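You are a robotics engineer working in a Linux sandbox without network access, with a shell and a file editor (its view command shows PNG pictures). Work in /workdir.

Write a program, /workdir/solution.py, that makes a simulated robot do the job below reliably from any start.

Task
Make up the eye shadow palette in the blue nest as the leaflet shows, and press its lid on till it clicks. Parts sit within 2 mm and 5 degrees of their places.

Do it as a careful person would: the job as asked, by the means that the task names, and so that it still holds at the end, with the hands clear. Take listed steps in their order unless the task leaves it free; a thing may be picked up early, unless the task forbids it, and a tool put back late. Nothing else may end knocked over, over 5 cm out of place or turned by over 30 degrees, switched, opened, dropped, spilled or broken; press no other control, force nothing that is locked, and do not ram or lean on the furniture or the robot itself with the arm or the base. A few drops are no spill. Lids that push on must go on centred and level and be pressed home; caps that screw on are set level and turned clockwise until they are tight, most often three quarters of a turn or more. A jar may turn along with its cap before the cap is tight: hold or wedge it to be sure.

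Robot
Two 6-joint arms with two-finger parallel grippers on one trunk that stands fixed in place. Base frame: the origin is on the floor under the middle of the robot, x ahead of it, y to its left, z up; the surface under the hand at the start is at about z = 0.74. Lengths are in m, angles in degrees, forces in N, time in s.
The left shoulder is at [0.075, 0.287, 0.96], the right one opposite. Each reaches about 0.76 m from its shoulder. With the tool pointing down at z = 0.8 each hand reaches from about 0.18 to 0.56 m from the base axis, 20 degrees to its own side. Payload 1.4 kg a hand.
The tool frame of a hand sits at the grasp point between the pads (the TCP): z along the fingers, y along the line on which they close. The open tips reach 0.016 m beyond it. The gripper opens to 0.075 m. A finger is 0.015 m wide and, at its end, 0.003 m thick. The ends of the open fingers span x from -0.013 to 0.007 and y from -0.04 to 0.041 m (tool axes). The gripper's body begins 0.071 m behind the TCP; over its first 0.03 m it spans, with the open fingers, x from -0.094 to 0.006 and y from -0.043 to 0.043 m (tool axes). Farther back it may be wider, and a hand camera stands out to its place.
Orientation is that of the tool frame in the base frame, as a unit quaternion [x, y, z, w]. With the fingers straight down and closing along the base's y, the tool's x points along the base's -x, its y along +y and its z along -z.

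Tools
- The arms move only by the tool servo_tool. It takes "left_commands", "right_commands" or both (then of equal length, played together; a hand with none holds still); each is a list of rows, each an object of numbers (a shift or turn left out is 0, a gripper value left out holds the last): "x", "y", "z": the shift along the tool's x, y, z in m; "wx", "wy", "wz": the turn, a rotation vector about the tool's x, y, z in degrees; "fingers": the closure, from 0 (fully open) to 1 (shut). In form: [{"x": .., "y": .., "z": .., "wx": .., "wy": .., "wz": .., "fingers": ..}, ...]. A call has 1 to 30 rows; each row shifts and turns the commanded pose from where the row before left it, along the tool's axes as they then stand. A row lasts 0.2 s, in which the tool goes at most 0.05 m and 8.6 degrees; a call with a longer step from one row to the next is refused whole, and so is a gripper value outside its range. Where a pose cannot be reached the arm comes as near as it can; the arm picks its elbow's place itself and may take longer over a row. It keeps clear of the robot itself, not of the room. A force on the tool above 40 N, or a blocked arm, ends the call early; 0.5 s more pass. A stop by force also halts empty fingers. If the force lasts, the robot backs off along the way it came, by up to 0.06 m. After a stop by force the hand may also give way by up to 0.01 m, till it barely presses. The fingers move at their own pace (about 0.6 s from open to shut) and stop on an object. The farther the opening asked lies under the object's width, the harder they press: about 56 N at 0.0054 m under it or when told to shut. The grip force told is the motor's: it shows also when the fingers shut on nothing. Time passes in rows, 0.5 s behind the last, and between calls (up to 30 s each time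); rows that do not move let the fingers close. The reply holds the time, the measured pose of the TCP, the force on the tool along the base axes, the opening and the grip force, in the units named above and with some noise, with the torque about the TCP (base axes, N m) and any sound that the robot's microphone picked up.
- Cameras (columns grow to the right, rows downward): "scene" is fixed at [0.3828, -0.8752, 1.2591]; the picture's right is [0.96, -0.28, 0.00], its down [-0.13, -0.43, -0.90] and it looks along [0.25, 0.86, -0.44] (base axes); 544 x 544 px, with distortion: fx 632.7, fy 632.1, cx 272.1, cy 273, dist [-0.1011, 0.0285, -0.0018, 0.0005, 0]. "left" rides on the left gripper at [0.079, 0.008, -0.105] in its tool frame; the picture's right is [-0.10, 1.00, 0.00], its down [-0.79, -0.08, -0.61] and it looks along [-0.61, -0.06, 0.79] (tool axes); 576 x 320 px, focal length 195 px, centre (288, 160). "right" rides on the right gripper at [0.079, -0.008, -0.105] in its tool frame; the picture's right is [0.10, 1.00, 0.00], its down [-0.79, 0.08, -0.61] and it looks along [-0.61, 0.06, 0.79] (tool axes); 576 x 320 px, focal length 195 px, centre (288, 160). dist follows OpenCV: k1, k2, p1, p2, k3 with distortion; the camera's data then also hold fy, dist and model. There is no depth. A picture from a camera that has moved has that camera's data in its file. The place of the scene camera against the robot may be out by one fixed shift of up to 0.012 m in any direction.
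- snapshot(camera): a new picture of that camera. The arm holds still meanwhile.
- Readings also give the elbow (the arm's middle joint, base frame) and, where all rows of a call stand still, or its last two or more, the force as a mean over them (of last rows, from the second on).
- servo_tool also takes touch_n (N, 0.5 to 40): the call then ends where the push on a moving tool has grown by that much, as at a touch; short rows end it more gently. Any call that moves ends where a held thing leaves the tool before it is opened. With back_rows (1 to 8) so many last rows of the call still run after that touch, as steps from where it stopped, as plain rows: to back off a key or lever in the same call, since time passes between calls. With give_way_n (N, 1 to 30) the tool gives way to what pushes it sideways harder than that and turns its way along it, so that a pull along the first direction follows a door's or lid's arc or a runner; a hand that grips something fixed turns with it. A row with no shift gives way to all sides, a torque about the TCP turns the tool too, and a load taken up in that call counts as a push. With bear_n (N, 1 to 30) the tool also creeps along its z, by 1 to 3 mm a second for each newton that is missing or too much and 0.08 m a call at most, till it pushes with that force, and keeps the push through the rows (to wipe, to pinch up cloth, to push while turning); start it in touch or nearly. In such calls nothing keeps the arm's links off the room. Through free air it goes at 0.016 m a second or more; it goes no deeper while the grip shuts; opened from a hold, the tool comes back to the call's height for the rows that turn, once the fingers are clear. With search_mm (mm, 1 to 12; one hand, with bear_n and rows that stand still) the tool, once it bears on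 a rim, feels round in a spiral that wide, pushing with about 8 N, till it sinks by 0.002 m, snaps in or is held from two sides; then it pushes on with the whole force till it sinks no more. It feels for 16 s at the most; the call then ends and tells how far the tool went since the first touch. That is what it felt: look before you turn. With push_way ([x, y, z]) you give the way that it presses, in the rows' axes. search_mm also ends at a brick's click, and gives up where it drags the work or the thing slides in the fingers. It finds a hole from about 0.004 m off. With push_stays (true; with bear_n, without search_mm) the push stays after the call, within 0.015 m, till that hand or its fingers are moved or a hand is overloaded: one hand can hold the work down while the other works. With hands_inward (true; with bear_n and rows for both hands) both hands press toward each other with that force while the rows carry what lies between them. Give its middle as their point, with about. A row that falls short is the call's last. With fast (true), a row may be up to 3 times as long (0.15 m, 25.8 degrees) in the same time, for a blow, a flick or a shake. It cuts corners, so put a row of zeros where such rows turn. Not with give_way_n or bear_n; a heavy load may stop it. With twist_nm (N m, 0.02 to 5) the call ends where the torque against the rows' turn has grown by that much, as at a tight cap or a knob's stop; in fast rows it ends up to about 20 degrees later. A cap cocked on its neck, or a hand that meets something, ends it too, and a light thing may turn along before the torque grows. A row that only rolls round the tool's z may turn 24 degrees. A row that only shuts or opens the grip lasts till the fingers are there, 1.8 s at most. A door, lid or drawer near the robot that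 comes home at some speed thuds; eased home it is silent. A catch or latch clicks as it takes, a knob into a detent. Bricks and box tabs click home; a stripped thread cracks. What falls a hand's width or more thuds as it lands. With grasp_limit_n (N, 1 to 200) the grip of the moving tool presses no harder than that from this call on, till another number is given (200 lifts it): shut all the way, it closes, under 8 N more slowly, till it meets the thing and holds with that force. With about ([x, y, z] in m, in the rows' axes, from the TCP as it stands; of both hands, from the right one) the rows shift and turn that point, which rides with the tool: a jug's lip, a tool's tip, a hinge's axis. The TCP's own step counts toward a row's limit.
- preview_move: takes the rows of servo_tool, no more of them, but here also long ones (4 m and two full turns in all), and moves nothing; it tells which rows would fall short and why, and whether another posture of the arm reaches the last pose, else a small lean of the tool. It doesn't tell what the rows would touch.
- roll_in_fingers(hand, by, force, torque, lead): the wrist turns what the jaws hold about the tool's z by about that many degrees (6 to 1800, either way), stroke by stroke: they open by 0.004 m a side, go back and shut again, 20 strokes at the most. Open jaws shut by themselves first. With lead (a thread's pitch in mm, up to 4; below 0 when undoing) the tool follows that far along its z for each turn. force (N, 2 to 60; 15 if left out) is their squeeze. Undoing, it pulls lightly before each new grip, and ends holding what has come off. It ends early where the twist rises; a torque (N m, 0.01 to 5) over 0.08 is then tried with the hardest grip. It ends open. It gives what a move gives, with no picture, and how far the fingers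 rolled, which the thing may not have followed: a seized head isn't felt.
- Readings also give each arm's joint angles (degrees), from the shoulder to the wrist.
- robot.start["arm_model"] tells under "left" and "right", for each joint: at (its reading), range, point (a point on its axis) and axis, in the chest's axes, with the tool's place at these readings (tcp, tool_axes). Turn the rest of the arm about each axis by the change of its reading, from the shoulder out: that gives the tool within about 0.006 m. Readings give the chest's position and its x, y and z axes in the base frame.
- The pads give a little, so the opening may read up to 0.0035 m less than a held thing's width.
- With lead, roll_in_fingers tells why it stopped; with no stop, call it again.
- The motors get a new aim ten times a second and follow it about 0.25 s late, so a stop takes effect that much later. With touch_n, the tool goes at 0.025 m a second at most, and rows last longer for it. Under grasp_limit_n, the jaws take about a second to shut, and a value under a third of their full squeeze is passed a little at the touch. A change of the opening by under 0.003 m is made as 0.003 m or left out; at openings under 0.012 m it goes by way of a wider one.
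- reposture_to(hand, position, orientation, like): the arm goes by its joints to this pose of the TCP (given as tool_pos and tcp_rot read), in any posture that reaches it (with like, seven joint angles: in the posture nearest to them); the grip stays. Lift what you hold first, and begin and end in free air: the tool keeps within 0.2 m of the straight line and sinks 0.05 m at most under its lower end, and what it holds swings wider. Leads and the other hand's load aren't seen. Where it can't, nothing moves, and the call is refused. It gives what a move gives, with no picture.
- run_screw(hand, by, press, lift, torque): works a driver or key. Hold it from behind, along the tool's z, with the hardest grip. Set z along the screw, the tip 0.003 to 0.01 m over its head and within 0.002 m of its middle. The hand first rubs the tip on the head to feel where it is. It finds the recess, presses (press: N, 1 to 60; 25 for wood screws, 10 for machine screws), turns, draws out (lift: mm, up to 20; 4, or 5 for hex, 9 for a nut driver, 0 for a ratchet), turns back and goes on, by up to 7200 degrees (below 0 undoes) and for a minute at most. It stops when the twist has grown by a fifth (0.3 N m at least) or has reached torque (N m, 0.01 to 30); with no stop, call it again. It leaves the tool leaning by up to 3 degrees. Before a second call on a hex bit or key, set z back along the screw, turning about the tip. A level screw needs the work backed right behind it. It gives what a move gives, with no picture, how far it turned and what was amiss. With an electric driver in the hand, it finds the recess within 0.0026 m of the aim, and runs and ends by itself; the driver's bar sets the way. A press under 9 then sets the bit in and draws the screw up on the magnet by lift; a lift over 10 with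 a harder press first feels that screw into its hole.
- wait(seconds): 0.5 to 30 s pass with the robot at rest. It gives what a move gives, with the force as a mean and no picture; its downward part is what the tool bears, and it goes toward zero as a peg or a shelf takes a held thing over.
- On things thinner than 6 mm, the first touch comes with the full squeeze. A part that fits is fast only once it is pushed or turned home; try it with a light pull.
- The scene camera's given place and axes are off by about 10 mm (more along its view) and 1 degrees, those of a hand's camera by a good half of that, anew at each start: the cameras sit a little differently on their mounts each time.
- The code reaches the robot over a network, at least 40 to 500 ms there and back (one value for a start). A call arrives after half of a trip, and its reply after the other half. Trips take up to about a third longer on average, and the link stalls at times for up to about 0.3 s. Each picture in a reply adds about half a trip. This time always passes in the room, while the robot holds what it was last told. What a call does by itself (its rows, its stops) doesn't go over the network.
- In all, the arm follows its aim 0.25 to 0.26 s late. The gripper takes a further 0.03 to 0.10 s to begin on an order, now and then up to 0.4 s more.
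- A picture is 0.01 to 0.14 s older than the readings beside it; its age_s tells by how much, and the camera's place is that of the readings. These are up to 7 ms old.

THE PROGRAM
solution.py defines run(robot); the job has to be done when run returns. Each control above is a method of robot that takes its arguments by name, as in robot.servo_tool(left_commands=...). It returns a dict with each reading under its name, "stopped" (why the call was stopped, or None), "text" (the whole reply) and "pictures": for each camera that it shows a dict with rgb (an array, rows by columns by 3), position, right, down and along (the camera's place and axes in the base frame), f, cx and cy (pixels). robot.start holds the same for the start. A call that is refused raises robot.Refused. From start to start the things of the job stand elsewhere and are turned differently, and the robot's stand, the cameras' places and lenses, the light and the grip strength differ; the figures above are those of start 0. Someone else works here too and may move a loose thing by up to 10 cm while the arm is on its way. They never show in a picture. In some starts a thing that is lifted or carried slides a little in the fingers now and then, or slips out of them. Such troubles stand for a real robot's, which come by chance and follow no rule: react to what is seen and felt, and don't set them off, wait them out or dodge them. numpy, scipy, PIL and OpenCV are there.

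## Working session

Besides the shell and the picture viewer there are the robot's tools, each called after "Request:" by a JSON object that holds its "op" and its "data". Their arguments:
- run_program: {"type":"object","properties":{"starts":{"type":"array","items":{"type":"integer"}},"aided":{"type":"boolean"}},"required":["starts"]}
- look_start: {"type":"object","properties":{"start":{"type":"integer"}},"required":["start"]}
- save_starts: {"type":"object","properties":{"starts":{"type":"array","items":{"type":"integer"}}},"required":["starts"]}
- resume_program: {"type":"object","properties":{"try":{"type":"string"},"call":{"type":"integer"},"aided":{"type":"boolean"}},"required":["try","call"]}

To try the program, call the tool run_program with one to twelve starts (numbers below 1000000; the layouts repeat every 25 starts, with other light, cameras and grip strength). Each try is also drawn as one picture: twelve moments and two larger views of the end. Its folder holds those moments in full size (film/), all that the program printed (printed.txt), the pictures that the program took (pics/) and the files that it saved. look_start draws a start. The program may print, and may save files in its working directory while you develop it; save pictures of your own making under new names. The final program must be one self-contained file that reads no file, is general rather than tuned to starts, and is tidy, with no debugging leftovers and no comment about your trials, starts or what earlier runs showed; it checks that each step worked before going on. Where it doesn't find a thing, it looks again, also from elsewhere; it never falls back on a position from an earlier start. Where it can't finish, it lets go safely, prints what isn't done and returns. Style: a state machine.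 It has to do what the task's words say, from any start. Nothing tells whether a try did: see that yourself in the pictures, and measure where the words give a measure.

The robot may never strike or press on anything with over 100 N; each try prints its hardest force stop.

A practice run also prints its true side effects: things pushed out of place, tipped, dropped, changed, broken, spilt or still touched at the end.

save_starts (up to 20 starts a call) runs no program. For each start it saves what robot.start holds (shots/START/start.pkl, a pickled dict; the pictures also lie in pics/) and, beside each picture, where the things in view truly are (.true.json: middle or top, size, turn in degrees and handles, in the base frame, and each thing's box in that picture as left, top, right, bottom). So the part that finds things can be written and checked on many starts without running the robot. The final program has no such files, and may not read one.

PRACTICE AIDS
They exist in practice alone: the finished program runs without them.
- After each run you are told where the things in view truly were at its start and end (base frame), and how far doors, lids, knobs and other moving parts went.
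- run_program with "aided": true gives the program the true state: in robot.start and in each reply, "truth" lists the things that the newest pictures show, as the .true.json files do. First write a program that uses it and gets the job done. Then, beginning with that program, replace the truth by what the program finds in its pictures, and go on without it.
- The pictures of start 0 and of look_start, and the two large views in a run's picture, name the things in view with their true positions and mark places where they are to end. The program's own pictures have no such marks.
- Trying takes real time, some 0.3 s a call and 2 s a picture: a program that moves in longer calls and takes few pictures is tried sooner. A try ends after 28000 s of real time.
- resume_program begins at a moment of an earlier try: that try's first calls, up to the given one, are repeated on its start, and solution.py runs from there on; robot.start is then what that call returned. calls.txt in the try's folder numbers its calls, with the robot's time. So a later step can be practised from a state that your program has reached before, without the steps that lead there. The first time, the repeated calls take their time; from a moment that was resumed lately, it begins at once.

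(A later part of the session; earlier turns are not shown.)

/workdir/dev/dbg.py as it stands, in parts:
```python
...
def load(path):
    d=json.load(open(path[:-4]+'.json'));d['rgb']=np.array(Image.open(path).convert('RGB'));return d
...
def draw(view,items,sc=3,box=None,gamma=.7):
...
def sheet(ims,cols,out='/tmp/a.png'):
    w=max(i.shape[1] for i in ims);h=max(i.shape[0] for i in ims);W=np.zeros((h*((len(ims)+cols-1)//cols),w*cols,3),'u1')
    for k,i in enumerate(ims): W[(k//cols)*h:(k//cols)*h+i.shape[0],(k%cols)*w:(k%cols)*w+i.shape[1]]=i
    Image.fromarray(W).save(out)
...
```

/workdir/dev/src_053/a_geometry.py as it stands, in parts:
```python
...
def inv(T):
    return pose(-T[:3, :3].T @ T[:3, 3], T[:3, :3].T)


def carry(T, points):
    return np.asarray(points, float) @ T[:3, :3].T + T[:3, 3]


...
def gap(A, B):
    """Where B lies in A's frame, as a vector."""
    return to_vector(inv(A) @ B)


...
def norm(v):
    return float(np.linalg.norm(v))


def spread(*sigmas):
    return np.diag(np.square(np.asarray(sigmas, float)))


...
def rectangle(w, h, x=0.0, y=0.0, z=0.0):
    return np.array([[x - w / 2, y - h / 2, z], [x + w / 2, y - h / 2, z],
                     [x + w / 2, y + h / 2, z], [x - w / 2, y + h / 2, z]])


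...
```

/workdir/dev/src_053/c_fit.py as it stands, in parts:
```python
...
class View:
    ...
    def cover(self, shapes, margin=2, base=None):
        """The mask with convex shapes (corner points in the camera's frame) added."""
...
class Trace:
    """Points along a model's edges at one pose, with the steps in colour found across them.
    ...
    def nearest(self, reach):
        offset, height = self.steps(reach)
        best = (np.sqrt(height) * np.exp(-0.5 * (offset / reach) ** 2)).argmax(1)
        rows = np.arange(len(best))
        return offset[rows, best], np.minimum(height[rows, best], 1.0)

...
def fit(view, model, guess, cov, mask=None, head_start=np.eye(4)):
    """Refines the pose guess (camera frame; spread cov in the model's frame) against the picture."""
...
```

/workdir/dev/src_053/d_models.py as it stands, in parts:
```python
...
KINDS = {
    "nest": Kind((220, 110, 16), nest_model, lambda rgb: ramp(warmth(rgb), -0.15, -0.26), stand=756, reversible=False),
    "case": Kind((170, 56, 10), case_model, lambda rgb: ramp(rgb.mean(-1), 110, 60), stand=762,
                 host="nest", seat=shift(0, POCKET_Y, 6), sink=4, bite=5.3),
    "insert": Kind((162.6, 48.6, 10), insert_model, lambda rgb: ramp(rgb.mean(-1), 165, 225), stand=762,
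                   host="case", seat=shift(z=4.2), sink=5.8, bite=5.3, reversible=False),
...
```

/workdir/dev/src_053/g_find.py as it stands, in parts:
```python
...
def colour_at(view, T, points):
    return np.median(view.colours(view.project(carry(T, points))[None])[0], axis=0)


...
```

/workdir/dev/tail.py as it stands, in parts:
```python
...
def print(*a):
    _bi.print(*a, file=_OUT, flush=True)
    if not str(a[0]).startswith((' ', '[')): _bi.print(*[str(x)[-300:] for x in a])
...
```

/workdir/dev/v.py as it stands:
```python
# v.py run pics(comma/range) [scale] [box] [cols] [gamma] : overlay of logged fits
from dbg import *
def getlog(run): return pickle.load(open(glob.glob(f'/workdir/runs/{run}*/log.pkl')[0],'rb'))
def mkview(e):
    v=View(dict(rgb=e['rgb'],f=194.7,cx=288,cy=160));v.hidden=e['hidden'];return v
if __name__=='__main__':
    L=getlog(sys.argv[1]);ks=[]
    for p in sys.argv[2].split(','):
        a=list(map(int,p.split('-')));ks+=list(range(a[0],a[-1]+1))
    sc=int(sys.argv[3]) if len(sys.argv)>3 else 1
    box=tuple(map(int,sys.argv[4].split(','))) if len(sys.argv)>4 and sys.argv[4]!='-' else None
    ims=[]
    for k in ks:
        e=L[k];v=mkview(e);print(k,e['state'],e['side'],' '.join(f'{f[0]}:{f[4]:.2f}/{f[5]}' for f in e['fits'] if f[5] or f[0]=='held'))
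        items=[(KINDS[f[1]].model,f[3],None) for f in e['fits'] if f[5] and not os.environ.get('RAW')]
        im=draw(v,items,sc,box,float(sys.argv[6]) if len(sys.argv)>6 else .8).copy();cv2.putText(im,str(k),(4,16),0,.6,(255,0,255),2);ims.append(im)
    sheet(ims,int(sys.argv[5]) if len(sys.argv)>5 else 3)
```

```bash
cd /workdir/dev && cat > t54.py <<'E'
from v import *
def edge_report(e,f,model=None):
    v=mkview(e); model=model or KINDS[f[1]].model
    tr=Trace(v,model,f[3],v.hidden); off,h=tr.nearest(1.5); o2,h2=tr.nearest(3)
    E=model(inv(f[3])[:3,3])
    for k in np.unique(tr.edge):
        m=tr.edge==k
        print('  edge',k,np.round(E[k][0]),np.round(E[k][1]),'n',m.sum(),'agree %.2f'%((np.abs(off[m])<.8)&(h[m]>.5)).mean(),'h %.2f off %.2f'%(np.median(h2[m]),np.median(o2[m])))
if __name__=='__main__':
    L=getlog('054_start324')
    for k in (23,33):
        f=[f for f in L[k]['fits'] if f[1]=='case'][0]; print(k); edge_report(L[k],f)
    e=L[23];f=[f for f in e['fits'] if f[1]=='case'][0];v=mkview(e)
    sheet([draw(v,[],3,(120,20,400,130),.6).copy(),draw(v,[(KINDS['case'].model,f[3],None)],3,(120,20,400,130),.6).copy()],1)
E
python t54.py
```

```text
23
  edge 0 [-85. -28.   0.] [ 85. -28.   0.] n 60 agree 0.60 h 1.00 off 0.08
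  edge 1 [ 85. -28.   0.] [85. 28.  0.] n 16 agree 0.00 h 1.00 off 1.49
  edge 2 [85. 28.  0.] [-85.  28.   0.] n 60 agree 0.55 h 1.00 off -0.09
  edge 3 [-82.  25.   0.] [-82. -25.   0.] n 25 agree 1.00 h 1.00 off 0.03
  edge 4 [-82. -25.   0.] [ 82. -25.   0.] n 59 agree 0.42 h 1.00 off -0.90
  edge 5 [ 82. -25.   0.] [82. 25.  0.] n 14 agree 1.00 h 1.00 off -0.02
  edge 6 [82. 25.  0.] [-82.  25.   0.] n 59 agree 0.20 h 1.00 off -3.02
  edge 7 [-85.  28.   0.] [-85. -28.   0.] n 28 agree 0.68 h 1.00 off -0.66
33
  edge 0 [-85. -28.   0.] [ 85. -28.   0.] n 56 agree 0.50 h 0.93 off 0.16
  edge 1 [ 85. -28.   0.] [85. 28.  0.] n 15 agree 0.33 h 1.00 off 1.12
  edge 2 [85. 28.  0.] [-85.  28.   0.] n 57 agree 0.54 h 1.00 off -0.18
  edge 3 [-82.  25.   0.] [-82. -25.   0.] n 24 agree 0.88 h 1.00 off 0.22
  edge 4 [-82. -25.   0.] [ 82. -25.   0.] n 54 agree 0.76 h 1.00 off -0.24
  edge 5 [ 82. -25.   0.] [82. 25.  0.] n 14 agree 0.79 h 1.00 off -0.27
  edge 6 [82. 25.  0.] [-82.  25.   0.] n 54 agree 0.13 h 1.00 off -2.73
  edge 7 [-85.  28.   0.] [-85. -28.   0.] n 27 agree 0.85 h 1.00 off 0.05
```

View /tmp/a.png

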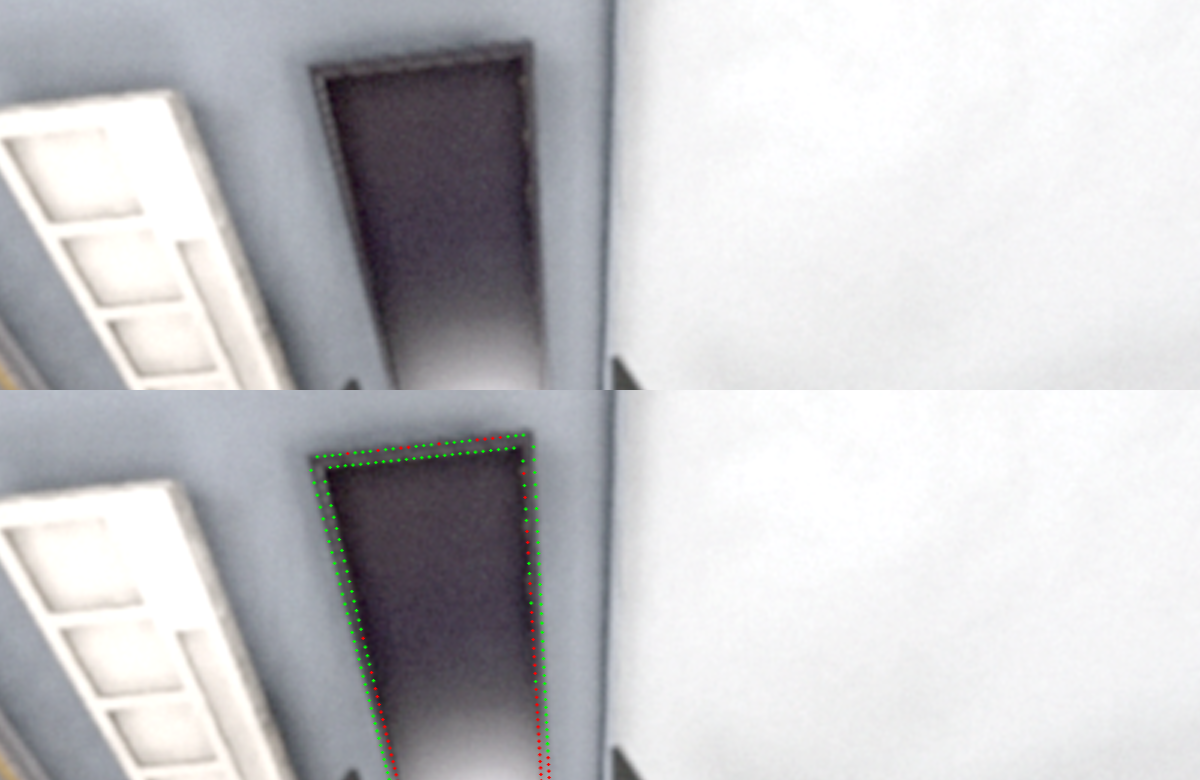

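```bash
cd /workdir; grep -n "def best_fit" -A8 src/g_find.py; grep -n "def sighting" -A10 src/i_sight.py; cat > dev/t55.py <<'E'
from t54 import *
import sys
def sheen(view,T,mask,level):
    st=[x for x in np.linspace(-75,75,11) if colour_at(view,T,rectangle(8,36,x)).mean()>level]
    return view.cover([carry(T,rectangle(28,72,x)) for x in st],0,mask),len(st)
for run in sys.argv[1:]:
  for d in sorted(glob.glob('/workdir/runs/%s*'%run)):
    L=pickle.load(open(d+'/log.pkl','rb')); out=[]
    for k,e in enumerate(L):
        if not e['state'].endswith(' case'): continue
        for f in [f for f in e['fits'] if f[1]=='case'][:1]:
            if f[4]>=0.72 or f[5]==0: continue
            v=mkview(e); s='%d %s %.2f'%(k,e['state'][:3],f[4])
            for level in (70,90):
                m,n=sheen(v,f[3],v.hidden,level)
                g=fit(v,case_model,f[2],spread(3,3,3,1,1,1),m)
                s+=' |%d %.2f/%d d%.1f'%(n,g.share,g.count,norm(gap(f[3],g.T)[:3]))
            out.append(s)
    if out: print(d[-12:],len(out),'; '.join(out[:(8 if run=='054' else 2)]))
E
cd dev && python t55.py 054 045 046 047 051
```

```text
73:def best_fit(view, name, guess, cov, mask):
74-    """Fits a thing; one with a row of like marks is also tried one mark farther to each side."""
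75-    slips = (0, -26, 26) if name in ("nest", "insert") and cov[0, 0] > 5 ** 2 else (0,)
76-    fits = [fit(view, KINDS[name].model, guess, cov, mask, shift(slip)) for slip in slips]
77-    return max(fits, key=lambda found: found.share * found.count)
78-
79-
80-def in_frame(view, T, name):
81-    corners = carry(T, KINDS[name].corners[:4])
20:    def sighting(self, view, mount, doubt):
21-        """The fit of the part in the picture, and the pose that follows from it within this doubt."""
22-        guess, cov = inv(mount) @ self.prior, moved_spread(doubt, rz(90 * (abs(self.T[1, 0]) > 0.7)))
23-        found = fit(view, self.kind.model, guess, 2 * cov + spread(*[0.5] * 6) + along_ray(guess, 4 * self.kind.small))
24-        TRACE(view, "held", self.name, guess, found)
25-        if not self.agrees(found):
26-            return found, self.T
27-        information, pull = evidence(self.kind, found)
28-        return found, self.prior @ from_vector(np.linalg.solve(np.linalg.inv(cov) + information, pull))
29-
30-    def refresh(self, view, mount):
054_start324 12 23 app 0.53 |6 0.78/118 d1.1 |5 0.75/129 d1.1; 33 app 0.58 |6 0.80/114 d0.5 |6 0.80/114 d0.5; 42 app 0.57 |6 0.79/121 d0.5 |5 0.76/131 d0.3; 52 app 0.54 |6 0.81/116 d0.5 |6 0.81/116 d0.5; 62 app 0.63 |5 0.80/140 d0.3 |5 0.80/140 d0.3; 68 app 0.58 |4 0.73/134 d0.9 |4 0.73/134 d0.9; 78 app 0.63 |6 0.81/125 d1.1 |5 0.79/139 d1.0; 88 app 0.60 |7 0.81/98 d0.7 |6 0.77/109 d1.0
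/045_start77 2 20 app 0.71 |4 0.82/193 d0.2 |4 0.82/193 d0.2; 24 bri 0.64 |0 0.64/223 d0.0 |0 0.64/223 d0.0
/045_start93 1 14 bri 0.68 |0 0.66/229 d3.0 |0 0.66/229 d3.0
/045_start98 3 17 bri 0.65 |0 0.65/213 d0.1 |0 0.65/213 d0.1; 18 bri 0.69 |0 0.68/210 d0.0 |0 0.68/210 d0.0
046_start107 1 13 bri 0.42 |5 0.58/103 d4.3 |3 0.57/110 d4.3
046_start109 1 21 ins 0.70 |0 0.69/190 d1.6 |0 0.69/190 d1.6
046_start113 1 18 bri 0.71 |0 0.67/231 d1.1 |0 0.67/231 d1.1
047_start121 1 19 bri 0.70 |0 0.71/226 d0.0 |0 0.71/226 d0.0
047_start124 1 12 app 0.70 |5 0.94/168 d0.4 |5 0.94/168 d0.4
047_start134 9 17 app 0.72 |2 0.71/178 d0.8 |0 0.68/215 d0.1; 18 app 0.72 |2 0.73/191 d0.7 |1 0.71/201 d0.6
047_start137 13 14 app 0.65 |0 0.64/225 d0.1 |0 0.64/225 d0.1; 16 app 0.69 |4 0.86/166 d0.4 |4 0.86/166 d0.4
051_start212 1 17 bri 0.64 |2 0.64/166 d1.0 |2 0.64/166 d1.0
```

```bash
cd /workdir && ls && wc -l src/* && cat src/g_find.py
```

```text
dev
pics
runs
shots
solution.py
src
start0
  137 src/a_geometry.py
   72 src/b_arm_model.py
  187 src/c_fit.py
  170 src/d_models.py
  123 src/e_world.py
  162 src/f_arm.py
  108 src/g_find.py
   95 src/h_plan.py
  156 src/i_sight.py
  504 src/j_job.py
 1714 total

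# ---------------------------------------------------------------- finding things on the table

CELL = 2.0
AREA_X, AREA_Y = np.arange(170, 700, CELL), np.arange(-540, 560, CELL)
LEFTMOST = 490.0  # beyond this come the table's edge and the furniture beside it


def from_above(view, camera, z, mask):
    """The picture laid out on the level z over the working area, and which cells it shows."""
    points = carry(inv(camera), np.stack(np.broadcast_arrays(AREA_X[:, None], AREA_Y[None, :], z), -1))
    uv = view.project(points)
    near = (points[..., 2] > 40) & (np.linalg.norm(points, axis=-1) < max(2.0 * (camera[2, 3] - z), 300))
    return view.colours(uv), view.shows(uv, mask) & near


def stencil(name, yaw, length, width, middle):
    """Weights that sum a likeness over a part of the thing's shape, less that over its surroundings."""
    reach = int((np.hypot(length, width) / 2 + abs(middle)) / CELL) + 6
    x, y = CELL * np.mgrid[-reach:reach + 1, -reach:reach + 1]
    c, s = np.cos(np.radians(yaw)), np.sin(np.radians(yaw))
    beyond = np.maximum(np.abs(c * x + s * y - middle) - length / 2, np.abs(c * y - s * x) - width / 2)
    if name == "lid":
        inside, outside = np.abs(beyond + 2) < 4, (beyond < -9) | ((beyond > 5) & (beyond < 10))
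    else:
        rim = 4 if name == "case" else 0
        inside, outside = (beyond <= 0) * (1 + rim * (beyond > -7)), (beyond > 2) & (beyond < 9)
    return (inside / inside.sum() - outside / outside.sum()).astype(np.float32)


def candidates(view, camera, name, mask, count=3):
    """Scores and poses (base frame) of the places that look like the thing, the likeliest first."""
    kind = KINDS[name]
    colours, shown = from_above(view, camera, kind.stand, mask)
    marks = APPLICATOR_MARKS if name == "applicator" else [(kind.likeness, kind.length, kind.width, 0)]
    yaws, scores = np.arange(0, 180, 10.0 if kind.small else 5.0), 1.0
    for likeness, *shape in marks:
        like = (likeness(colours) * shown).astype(np.float32)
        sums = [cv2.filter2D(like, -1, stencil(name, yaw, *shape), borderType=cv2.BORDER_CONSTANT) for yaw in yaws]
        scores = np.minimum(scores, sums)
    best, places = scores.max(0) * (AREA_Y < LEFTMOST), []
    while len(places) < count and best.max() > 0.1:
        i, j = np.unravel_index(best.argmax(), best.shape)
        places.append((float(best[i, j]), flat(AREA_X[i], AREA_Y[j], kind.stand, yaws[scores[:, i, j].argmax()])))
        best[max(i - 15, 0):i + 16, max(j - 15, 0):j + 16] = 0
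    return places


def colour_at(view, T, points):
    return np.median(view.colours(view.project(carry(T, points))[None])[0], axis=0)


def shade_of(colour):
    shade = max(SHADES, key=lambda shade: likeness_to(shade)(colour))
    return shade if likeness_to(shade)(colour) > 0.02 else None


def has_colours(view, T, name, mask):
    """Whether a pan, the applicator or the nest's colour strip shows its own colours at this pose."""
    if name in SHADES:
        return shade_of(colour_at(view, T, np.vstack([rectangle(12, 15), rectangle(5, 6)]))) == name
    if name == "applicator":
        tips = [colour_at(view, T, rectangle(6, 2, x, z=-1)) for x in (-36, 36)]
        return all(0.07 < warmth(tip) < 0.3 and tip.mean() > 120 for tip in tips)
    if name == "nest":
        swatches = {shade: rectangle(10, 6, x, STRIP_Y) for shade, x in COLUMNS.items()}
        matches = [shade_of(colour_at(view.expecting(SHADES[shade]), T, points)) == shade
                   for shade, points in swatches.items() if view.shows(view.project(carry(T, points)), mask).all()]
        return 2 * sum(matches) >= len(matches)
    return True


def best_fit(view, name, guess, cov, mask):
    """Fits a thing; one with a row of like marks is also tried one mark farther to each side."""
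    slips = (0, -26, 26) if name in ("nest", "insert") and cov[0, 0] > 5 ** 2 else (0,)
    fits = [fit(view, KINDS[name].model, guess, cov, mask, shift(slip)) for slip in slips]
    return max(fits, key=lambda found: found.share * found.count)


def in_frame(view, T, name):
    corners = carry(T, KINDS[name].corners[:4])
    return bool(view.shows(view.project(corners), 0 * view.hidden, -4).all())


def leaning(view, camera, name, mask, place):
    """The pose near this place that fits best if the thing leans on something with one of its edges."""
    kind = KINDS[name]
    tilts = [tilt(np.degrees(np.arcsin(rise / extent))) for tilt, extent in ((rx, kind.width), (ry, kind.length))
             for rise in (-16, -7, 7, 16) if extent > 20]
    turns = range(0, 180, 45) if kind.small else (0,) if len(kind.turns) > 1 else (0, 180)
    cov = spread(2, 2, 1, 10, 10, 12) if kind.small else spread(6, 3, 1, 4, 4, 3)
    guesses = (inv(camera) @ place @ rz(turn) @ tilt for turn in turns for tilt in tilts)
    fits = (fit(view, kind.model, guess, cov + along_ray(guess, 7), mask) for guess in guesses)
    best = max(fits, key=lambda found: found.share - np.sort(slopes_of(camera @ found.T)) @ (1 / 60, 1 / 400))
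    return camera @ best.T


def confirm(view, camera, name, mask, place):
    """The guesses and fits by which the picture shows the whole thing near this place."""
    kind = KINDS[name]
    for turn in (0, 90) if kind.small else (0,) if len(kind.turns) > 1 else (0, 180):
        guess = inv(camera) @ place @ rz(turn)
        cov = spread(2, 2, 1, 3, 3, 8) if kind.small else spread(7, 3, 1, 3, 3, 3)
        found = best_fit(view, name, guess, cov + along_ray(guess, 8 if kind.small else 12), mask)
        if found.good(0.82 if kind.small or name == "insert" else 0.72, 14 if kind.small else 30):
            whole = len(Trace(view, kind.model, found.T, 0 * mask).uv)
            if found.count > 0.5 * whole and in_frame(view, found.T, name) and has_colours(view, found.T, name, mask):
                yield guess, found
```

```bash
cd /workdir && cat src/i_sight.py && cat dev/t55.py && cat dev/build.sh
```

```text
# ---------------------------------------------------------------- keeping track of things by sight

NEW_GRIP = spread(2.5, 0.3, 0.2, 0.7, 1.0, 1.0)
SAME_GRIP = spread(2.0, 0.15, 0.2, 0.4, 0.7, 0.25)


class Load:
    """A part in the fingers, with its pose T in the tool's frame."""

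    def __init__(self, name, T):
        self.name, self.kind = name, KINDS[name]
        self.T = self.prior = T
        self.doubt = NEW_GRIP

    def agrees(self, found):
        """A pan shows two edges between the fingers, of which one may be lost against what lies behind it."""
        return found.good(0.45 if self.kind.small else 0.6, 7)

    def sighting(self, view, mount, doubt):
        """The fit of the part in the picture, and the pose that follows from it within this doubt."""
        guess, cov = inv(mount) @ self.prior, moved_spread(doubt, rz(90 * (abs(self.T[1, 0]) > 0.7)))
        found = fit(view, self.kind.model, guess, 2 * cov + spread(*[0.5] * 6) + along_ray(guess, 4 * self.kind.small))
        TRACE(view, "held", self.name, guess, found)
        if not self.agrees(found):
            return found, self.T
        information, pull = evidence(self.kind, found)
        return found, self.prior @ from_vector(np.linalg.solve(np.linalg.inv(cov) + information, pull))

    def refresh(self, view, mount):
        """Refines the pose from the hand's picture; tells whether the part shows in the fingers."""
        view = view.expecting(COLOURS.get(self.name))
        doubt = self.doubt if self.kind.thin else NEW_GRIP + spread(0, 0.5, 1, 3, 1, 0)
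        found, self.T = self.sighting(view, mount, doubt)
        if found.share < 0.75:
            slipped, T = self.sighting(view, mount, spread(3, 0.5, 4, 3, self.kind.length / 20, 2))
            if slipped.good(max(0.7, found.share + (0.45 if self.kind.thin else 0.25)), 7):
                found, self.T, self.prior = slipped, T, T
        if self.doubt is NEW_GRIP or not self.kind.thin:
            self.prior, self.doubt = self.T, SAME_GRIP
        return self.agrees(found)

    def move_along_ray(self, tool, mount, drop):
        """Shifts the pose along the camera's line of sight, by as much as lowers it by drop."""
        ray = self.T[:3, 3] - mount[:3, 3]
        self.T = self.prior = shift(*ray * drop / -(tool[2, :3] @ ray)) @ self.T


class Sight:
    """Feeds the hands' pictures into the world's filter."""

    def __init__(self, world):
        self.world, self.levelled = world, set()

    def mask_for(self, arm, view, name, through_lid=True):
        """What hides the thing from this hand, or could be taken for it."""
        world, eye = self.world, inv(arm.camera)
        top = world.pose(name)[2, 3] if world.knows(name) else np.inf
        opaque = PARTS[:-1] if through_lid else PARTS
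        higher = [other for other in opaque if world.knows(other) and world.pose(other)[2, 3] > top + 2]
        shapes = [carry(eye @ world.pose(other), KINDS[other].corners) for other in higher]
        if name in SHADES and world.knows("nest"):
            shapes.append(carry(eye @ world.pose("nest"), rectangle(44, 32, COLUMNS[name], STRIP_Y)))
        if arm.load and arm.load.name in opaque:
            shapes.append(carry(inv(arm.mount) @ arm.load.T, arm.load.kind.corners))
        return view.cover([shape for shape in shapes if shape[:, 2].min() > 10], 1)

    def track(self, arm, view, name, least=0.0):
        """Refines a known thing's pose from the picture; tells whether it showed there."""
        world, kind = self.world, KINDS[name]
        guess = inv(arm.camera) @ world.pose(name)
        if guess[2, 3] < 30 or norm(guess[:3, 3]) > 380:
            return False
        view, H = view.expecting(COLOURS.get(name)), world.sensitivity(arm.side, arm.q, name)
        cov = 2 * H @ world.cov @ H.T + spread(0.7, 0.7, 0.7, 0.4, 0.4, 0.5) + along_ray(guess, 4 * kind.small)
        found = best_fit(view, name, guess, cov, self.mask_for(arm, view, name))
        TRACE(view, name, name, guess, found)
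        if not found.good(max(least, 0.55 if kind.small else 0.65), 10 if kind.length < 100 else 30):
            return False
        if name == "nest" and not has_colours(view, found.T, name, self.mask_for(arm, view, name, through_lid=False)):
            return False
        world.update(H, *evidence(kind, found))
        self.settle(name)
        return True

    def catch_up(self, arm, view, name):
        """Looks round about for a thing that did not show where it was expected; only a clear fit counts."""
        self.world.loosen(name, spread(7, 7, 0, 0, 0, 2))
        return self.track(arm, view, name, least=0.92)

    def settle(self, name):
        """Once a thing's height is well known, pins it to the stand or the floor that it evidently lies on."""
        world, kind = self.world, KINDS[name]
        T, sigmas = world.pose(name), np.sqrt(np.diag(world.spread_of(name)))
        unclear = sigmas[2] > 2.6 or tilt_of(T) > min(1 + 3 * norm(sigmas[3:5]), 5)
        if unclear or name in self.levelled or name in world.nested:
            return
        if name != "nest" and (not world.knows("nest") or world.over_nest(name, T)):
            return
        for z, sigma in ((kind.stand, 0.2), (TABLE + 1.5 + kind.height, 1.5)):
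            if abs(T[2, 3] - z) < 4.5:
                world.pin(name, flat(T[0, 3], T[1, 3], z, yaw_of(T)), spread(100, 100, sigma, 0.1, 0.1, 100))
                self.levelled.add(name)
                return

    def felt_floor(self, arm, name):
        """Takes it as known that the fingertips rest on the floor beside the thing, if that can be."""
        world, kind = self.world, KINDS[name]
        above = world.pose(name)[2, 3] - arm.lowest_tip(arm.tool)
        error = min((kind.stand - TRAY_FLOOR - above, kind.height - above), key=abs)
        print("  felt", round(above, 1), round(error, 1))  # DEV
        if abs(error) > 6:
            return False
        information = np.diag([0, 0, 0.15 ** -2, 0, 0, 0])
        world.update(world.sensitivity(arm.side, arm.q, name), information, information @ (0, 0, error, 0, 0, 0))
        return True

    def lose(self, name):
        self.world.forget(name)
        self.levelled.discard(name)

    def discover(self, arm, view, name, close=False):
        """Looks for an unknown thing all over the picture; gives the places that deserve a closer look.

        From close by, a part is also found where it lies on the nest or does not lie flat.
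        """
        world, view, mask = self.world, view.expecting(COLOURS.get(name)), self.mask_for(arm, view, name)
        if name != "nest" and not world.knows("nest"):
            return []
        places = candidates(view, arm.camera, name, mask)
        sightings = []
        for k, (score, place) in enumerate(places):
            ray = (arm.camera - place)[:3, 3]
            raised = shift(*ray * (PALETTE_TOP - place[2, 3]) / ray[2]) @ place
            on_nest = name != "nest" and world.over_nest(name, raised)
            places[k] = score, raised if on_nest else place
            if close or not on_nest:
                sightings += confirm(view, arm.camera, name, mask, places[k][1])
        if not sightings and close and name != "nest":
            near = [place for _, place in places if norm((place - arm.camera)[:3, 3]) < 230]
            poses = (leaning(view, arm.camera, name, mask, place) for place in near)
            sightings = [sighting for place in poses for sighting in confirm(view, arm.camera, name, mask, place)]
        if not sightings:
            return [place for score, place in places if score > max(0.15, 0.5 * places[0][0])]
        guess, found = max(sightings, key=lambda sighting: sighting[1].share)
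        doubt = spread(50, 50, 0.1, 0.05, 0.05, 30) if name == "nest" else spread(50, 50, 7, 4, 4, 30)
        world.put(name, arm.camera @ guess, doubt)
        world.update(world.sensitivity(arm.side, arm.q, name), *evidence(KINDS[name], found))
        TRACE(view, name, name, guess, found)
        return []

    def observe(self, arm, names=KINDS):
        """Takes a picture and refines the known things in it; gives the picture and the things that showed."""
        view = arm.look()
        seen = {arm.load.name} if arm.load and arm.load.refresh(view, arm.mount) else set()
        return view, seen | {name for name in names if self.world.knows(name) and self.track(arm, view, name)}
from t54 import *
import sys
def sheen(view,T,mask,level):
    st=[x for x in np.linspace(-75,75,11) if colour_at(view,T,rectangle(8,36,x)).mean()>level]
    return view.cover([carry(T,rectangle(28,72,x)) for x in st],0,mask),len(st)
for run in sys.argv[1:]:
  for d in sorted(glob.glob('/workdir/runs/%s*'%run)):
    L=pickle.load(open(d+'/log.pkl','rb')); out=[]
    for k,e in enumerate(L):
        if not e['state'].endswith(' case'): continue
        for f in [f for f in e['fits'] if f[1]=='case'][:1]:
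            if f[4]>=0.72 or f[5]==0: continue
            v=mkview(e); s='%d %s %.2f'%(k,e['state'][:3],f[4])
            for level in (70,90):
                m,n=sheen(v,f[3],v.hidden,level)
                g=fit(v,case_model,f[2],spread(3,3,3,1,1,1),m)
                s+=' |%d %.2f/%d d%.1f'%(n,g.share,g.count,norm(gap(f[3],g.T)[:3]))
            out.append(s)
    if out: print(d[-12:],len(out),'; '.join(out[:(8 if run=='054' else 2)]))
#!/bin/bash
# build.sh [final]  : concatenates src into solution.py (with dev tail unless final)
cd /workdir
if [ "$1" = final ]; then cat src/*.py | grep -v -e 'TRACE(' -e '# DEV' | python dev/strip.py > solution.py
else (cat src/*.py; echo "STATES_='survey search approach grasp bring put_aside inspect press true_up finish give_up'.split()"; cat dev/tail.py; [ -n "$1" ] && cat "$1") > solution.py; fi
python -c "import ast;ast.parse(open('solution.py').read())"
```

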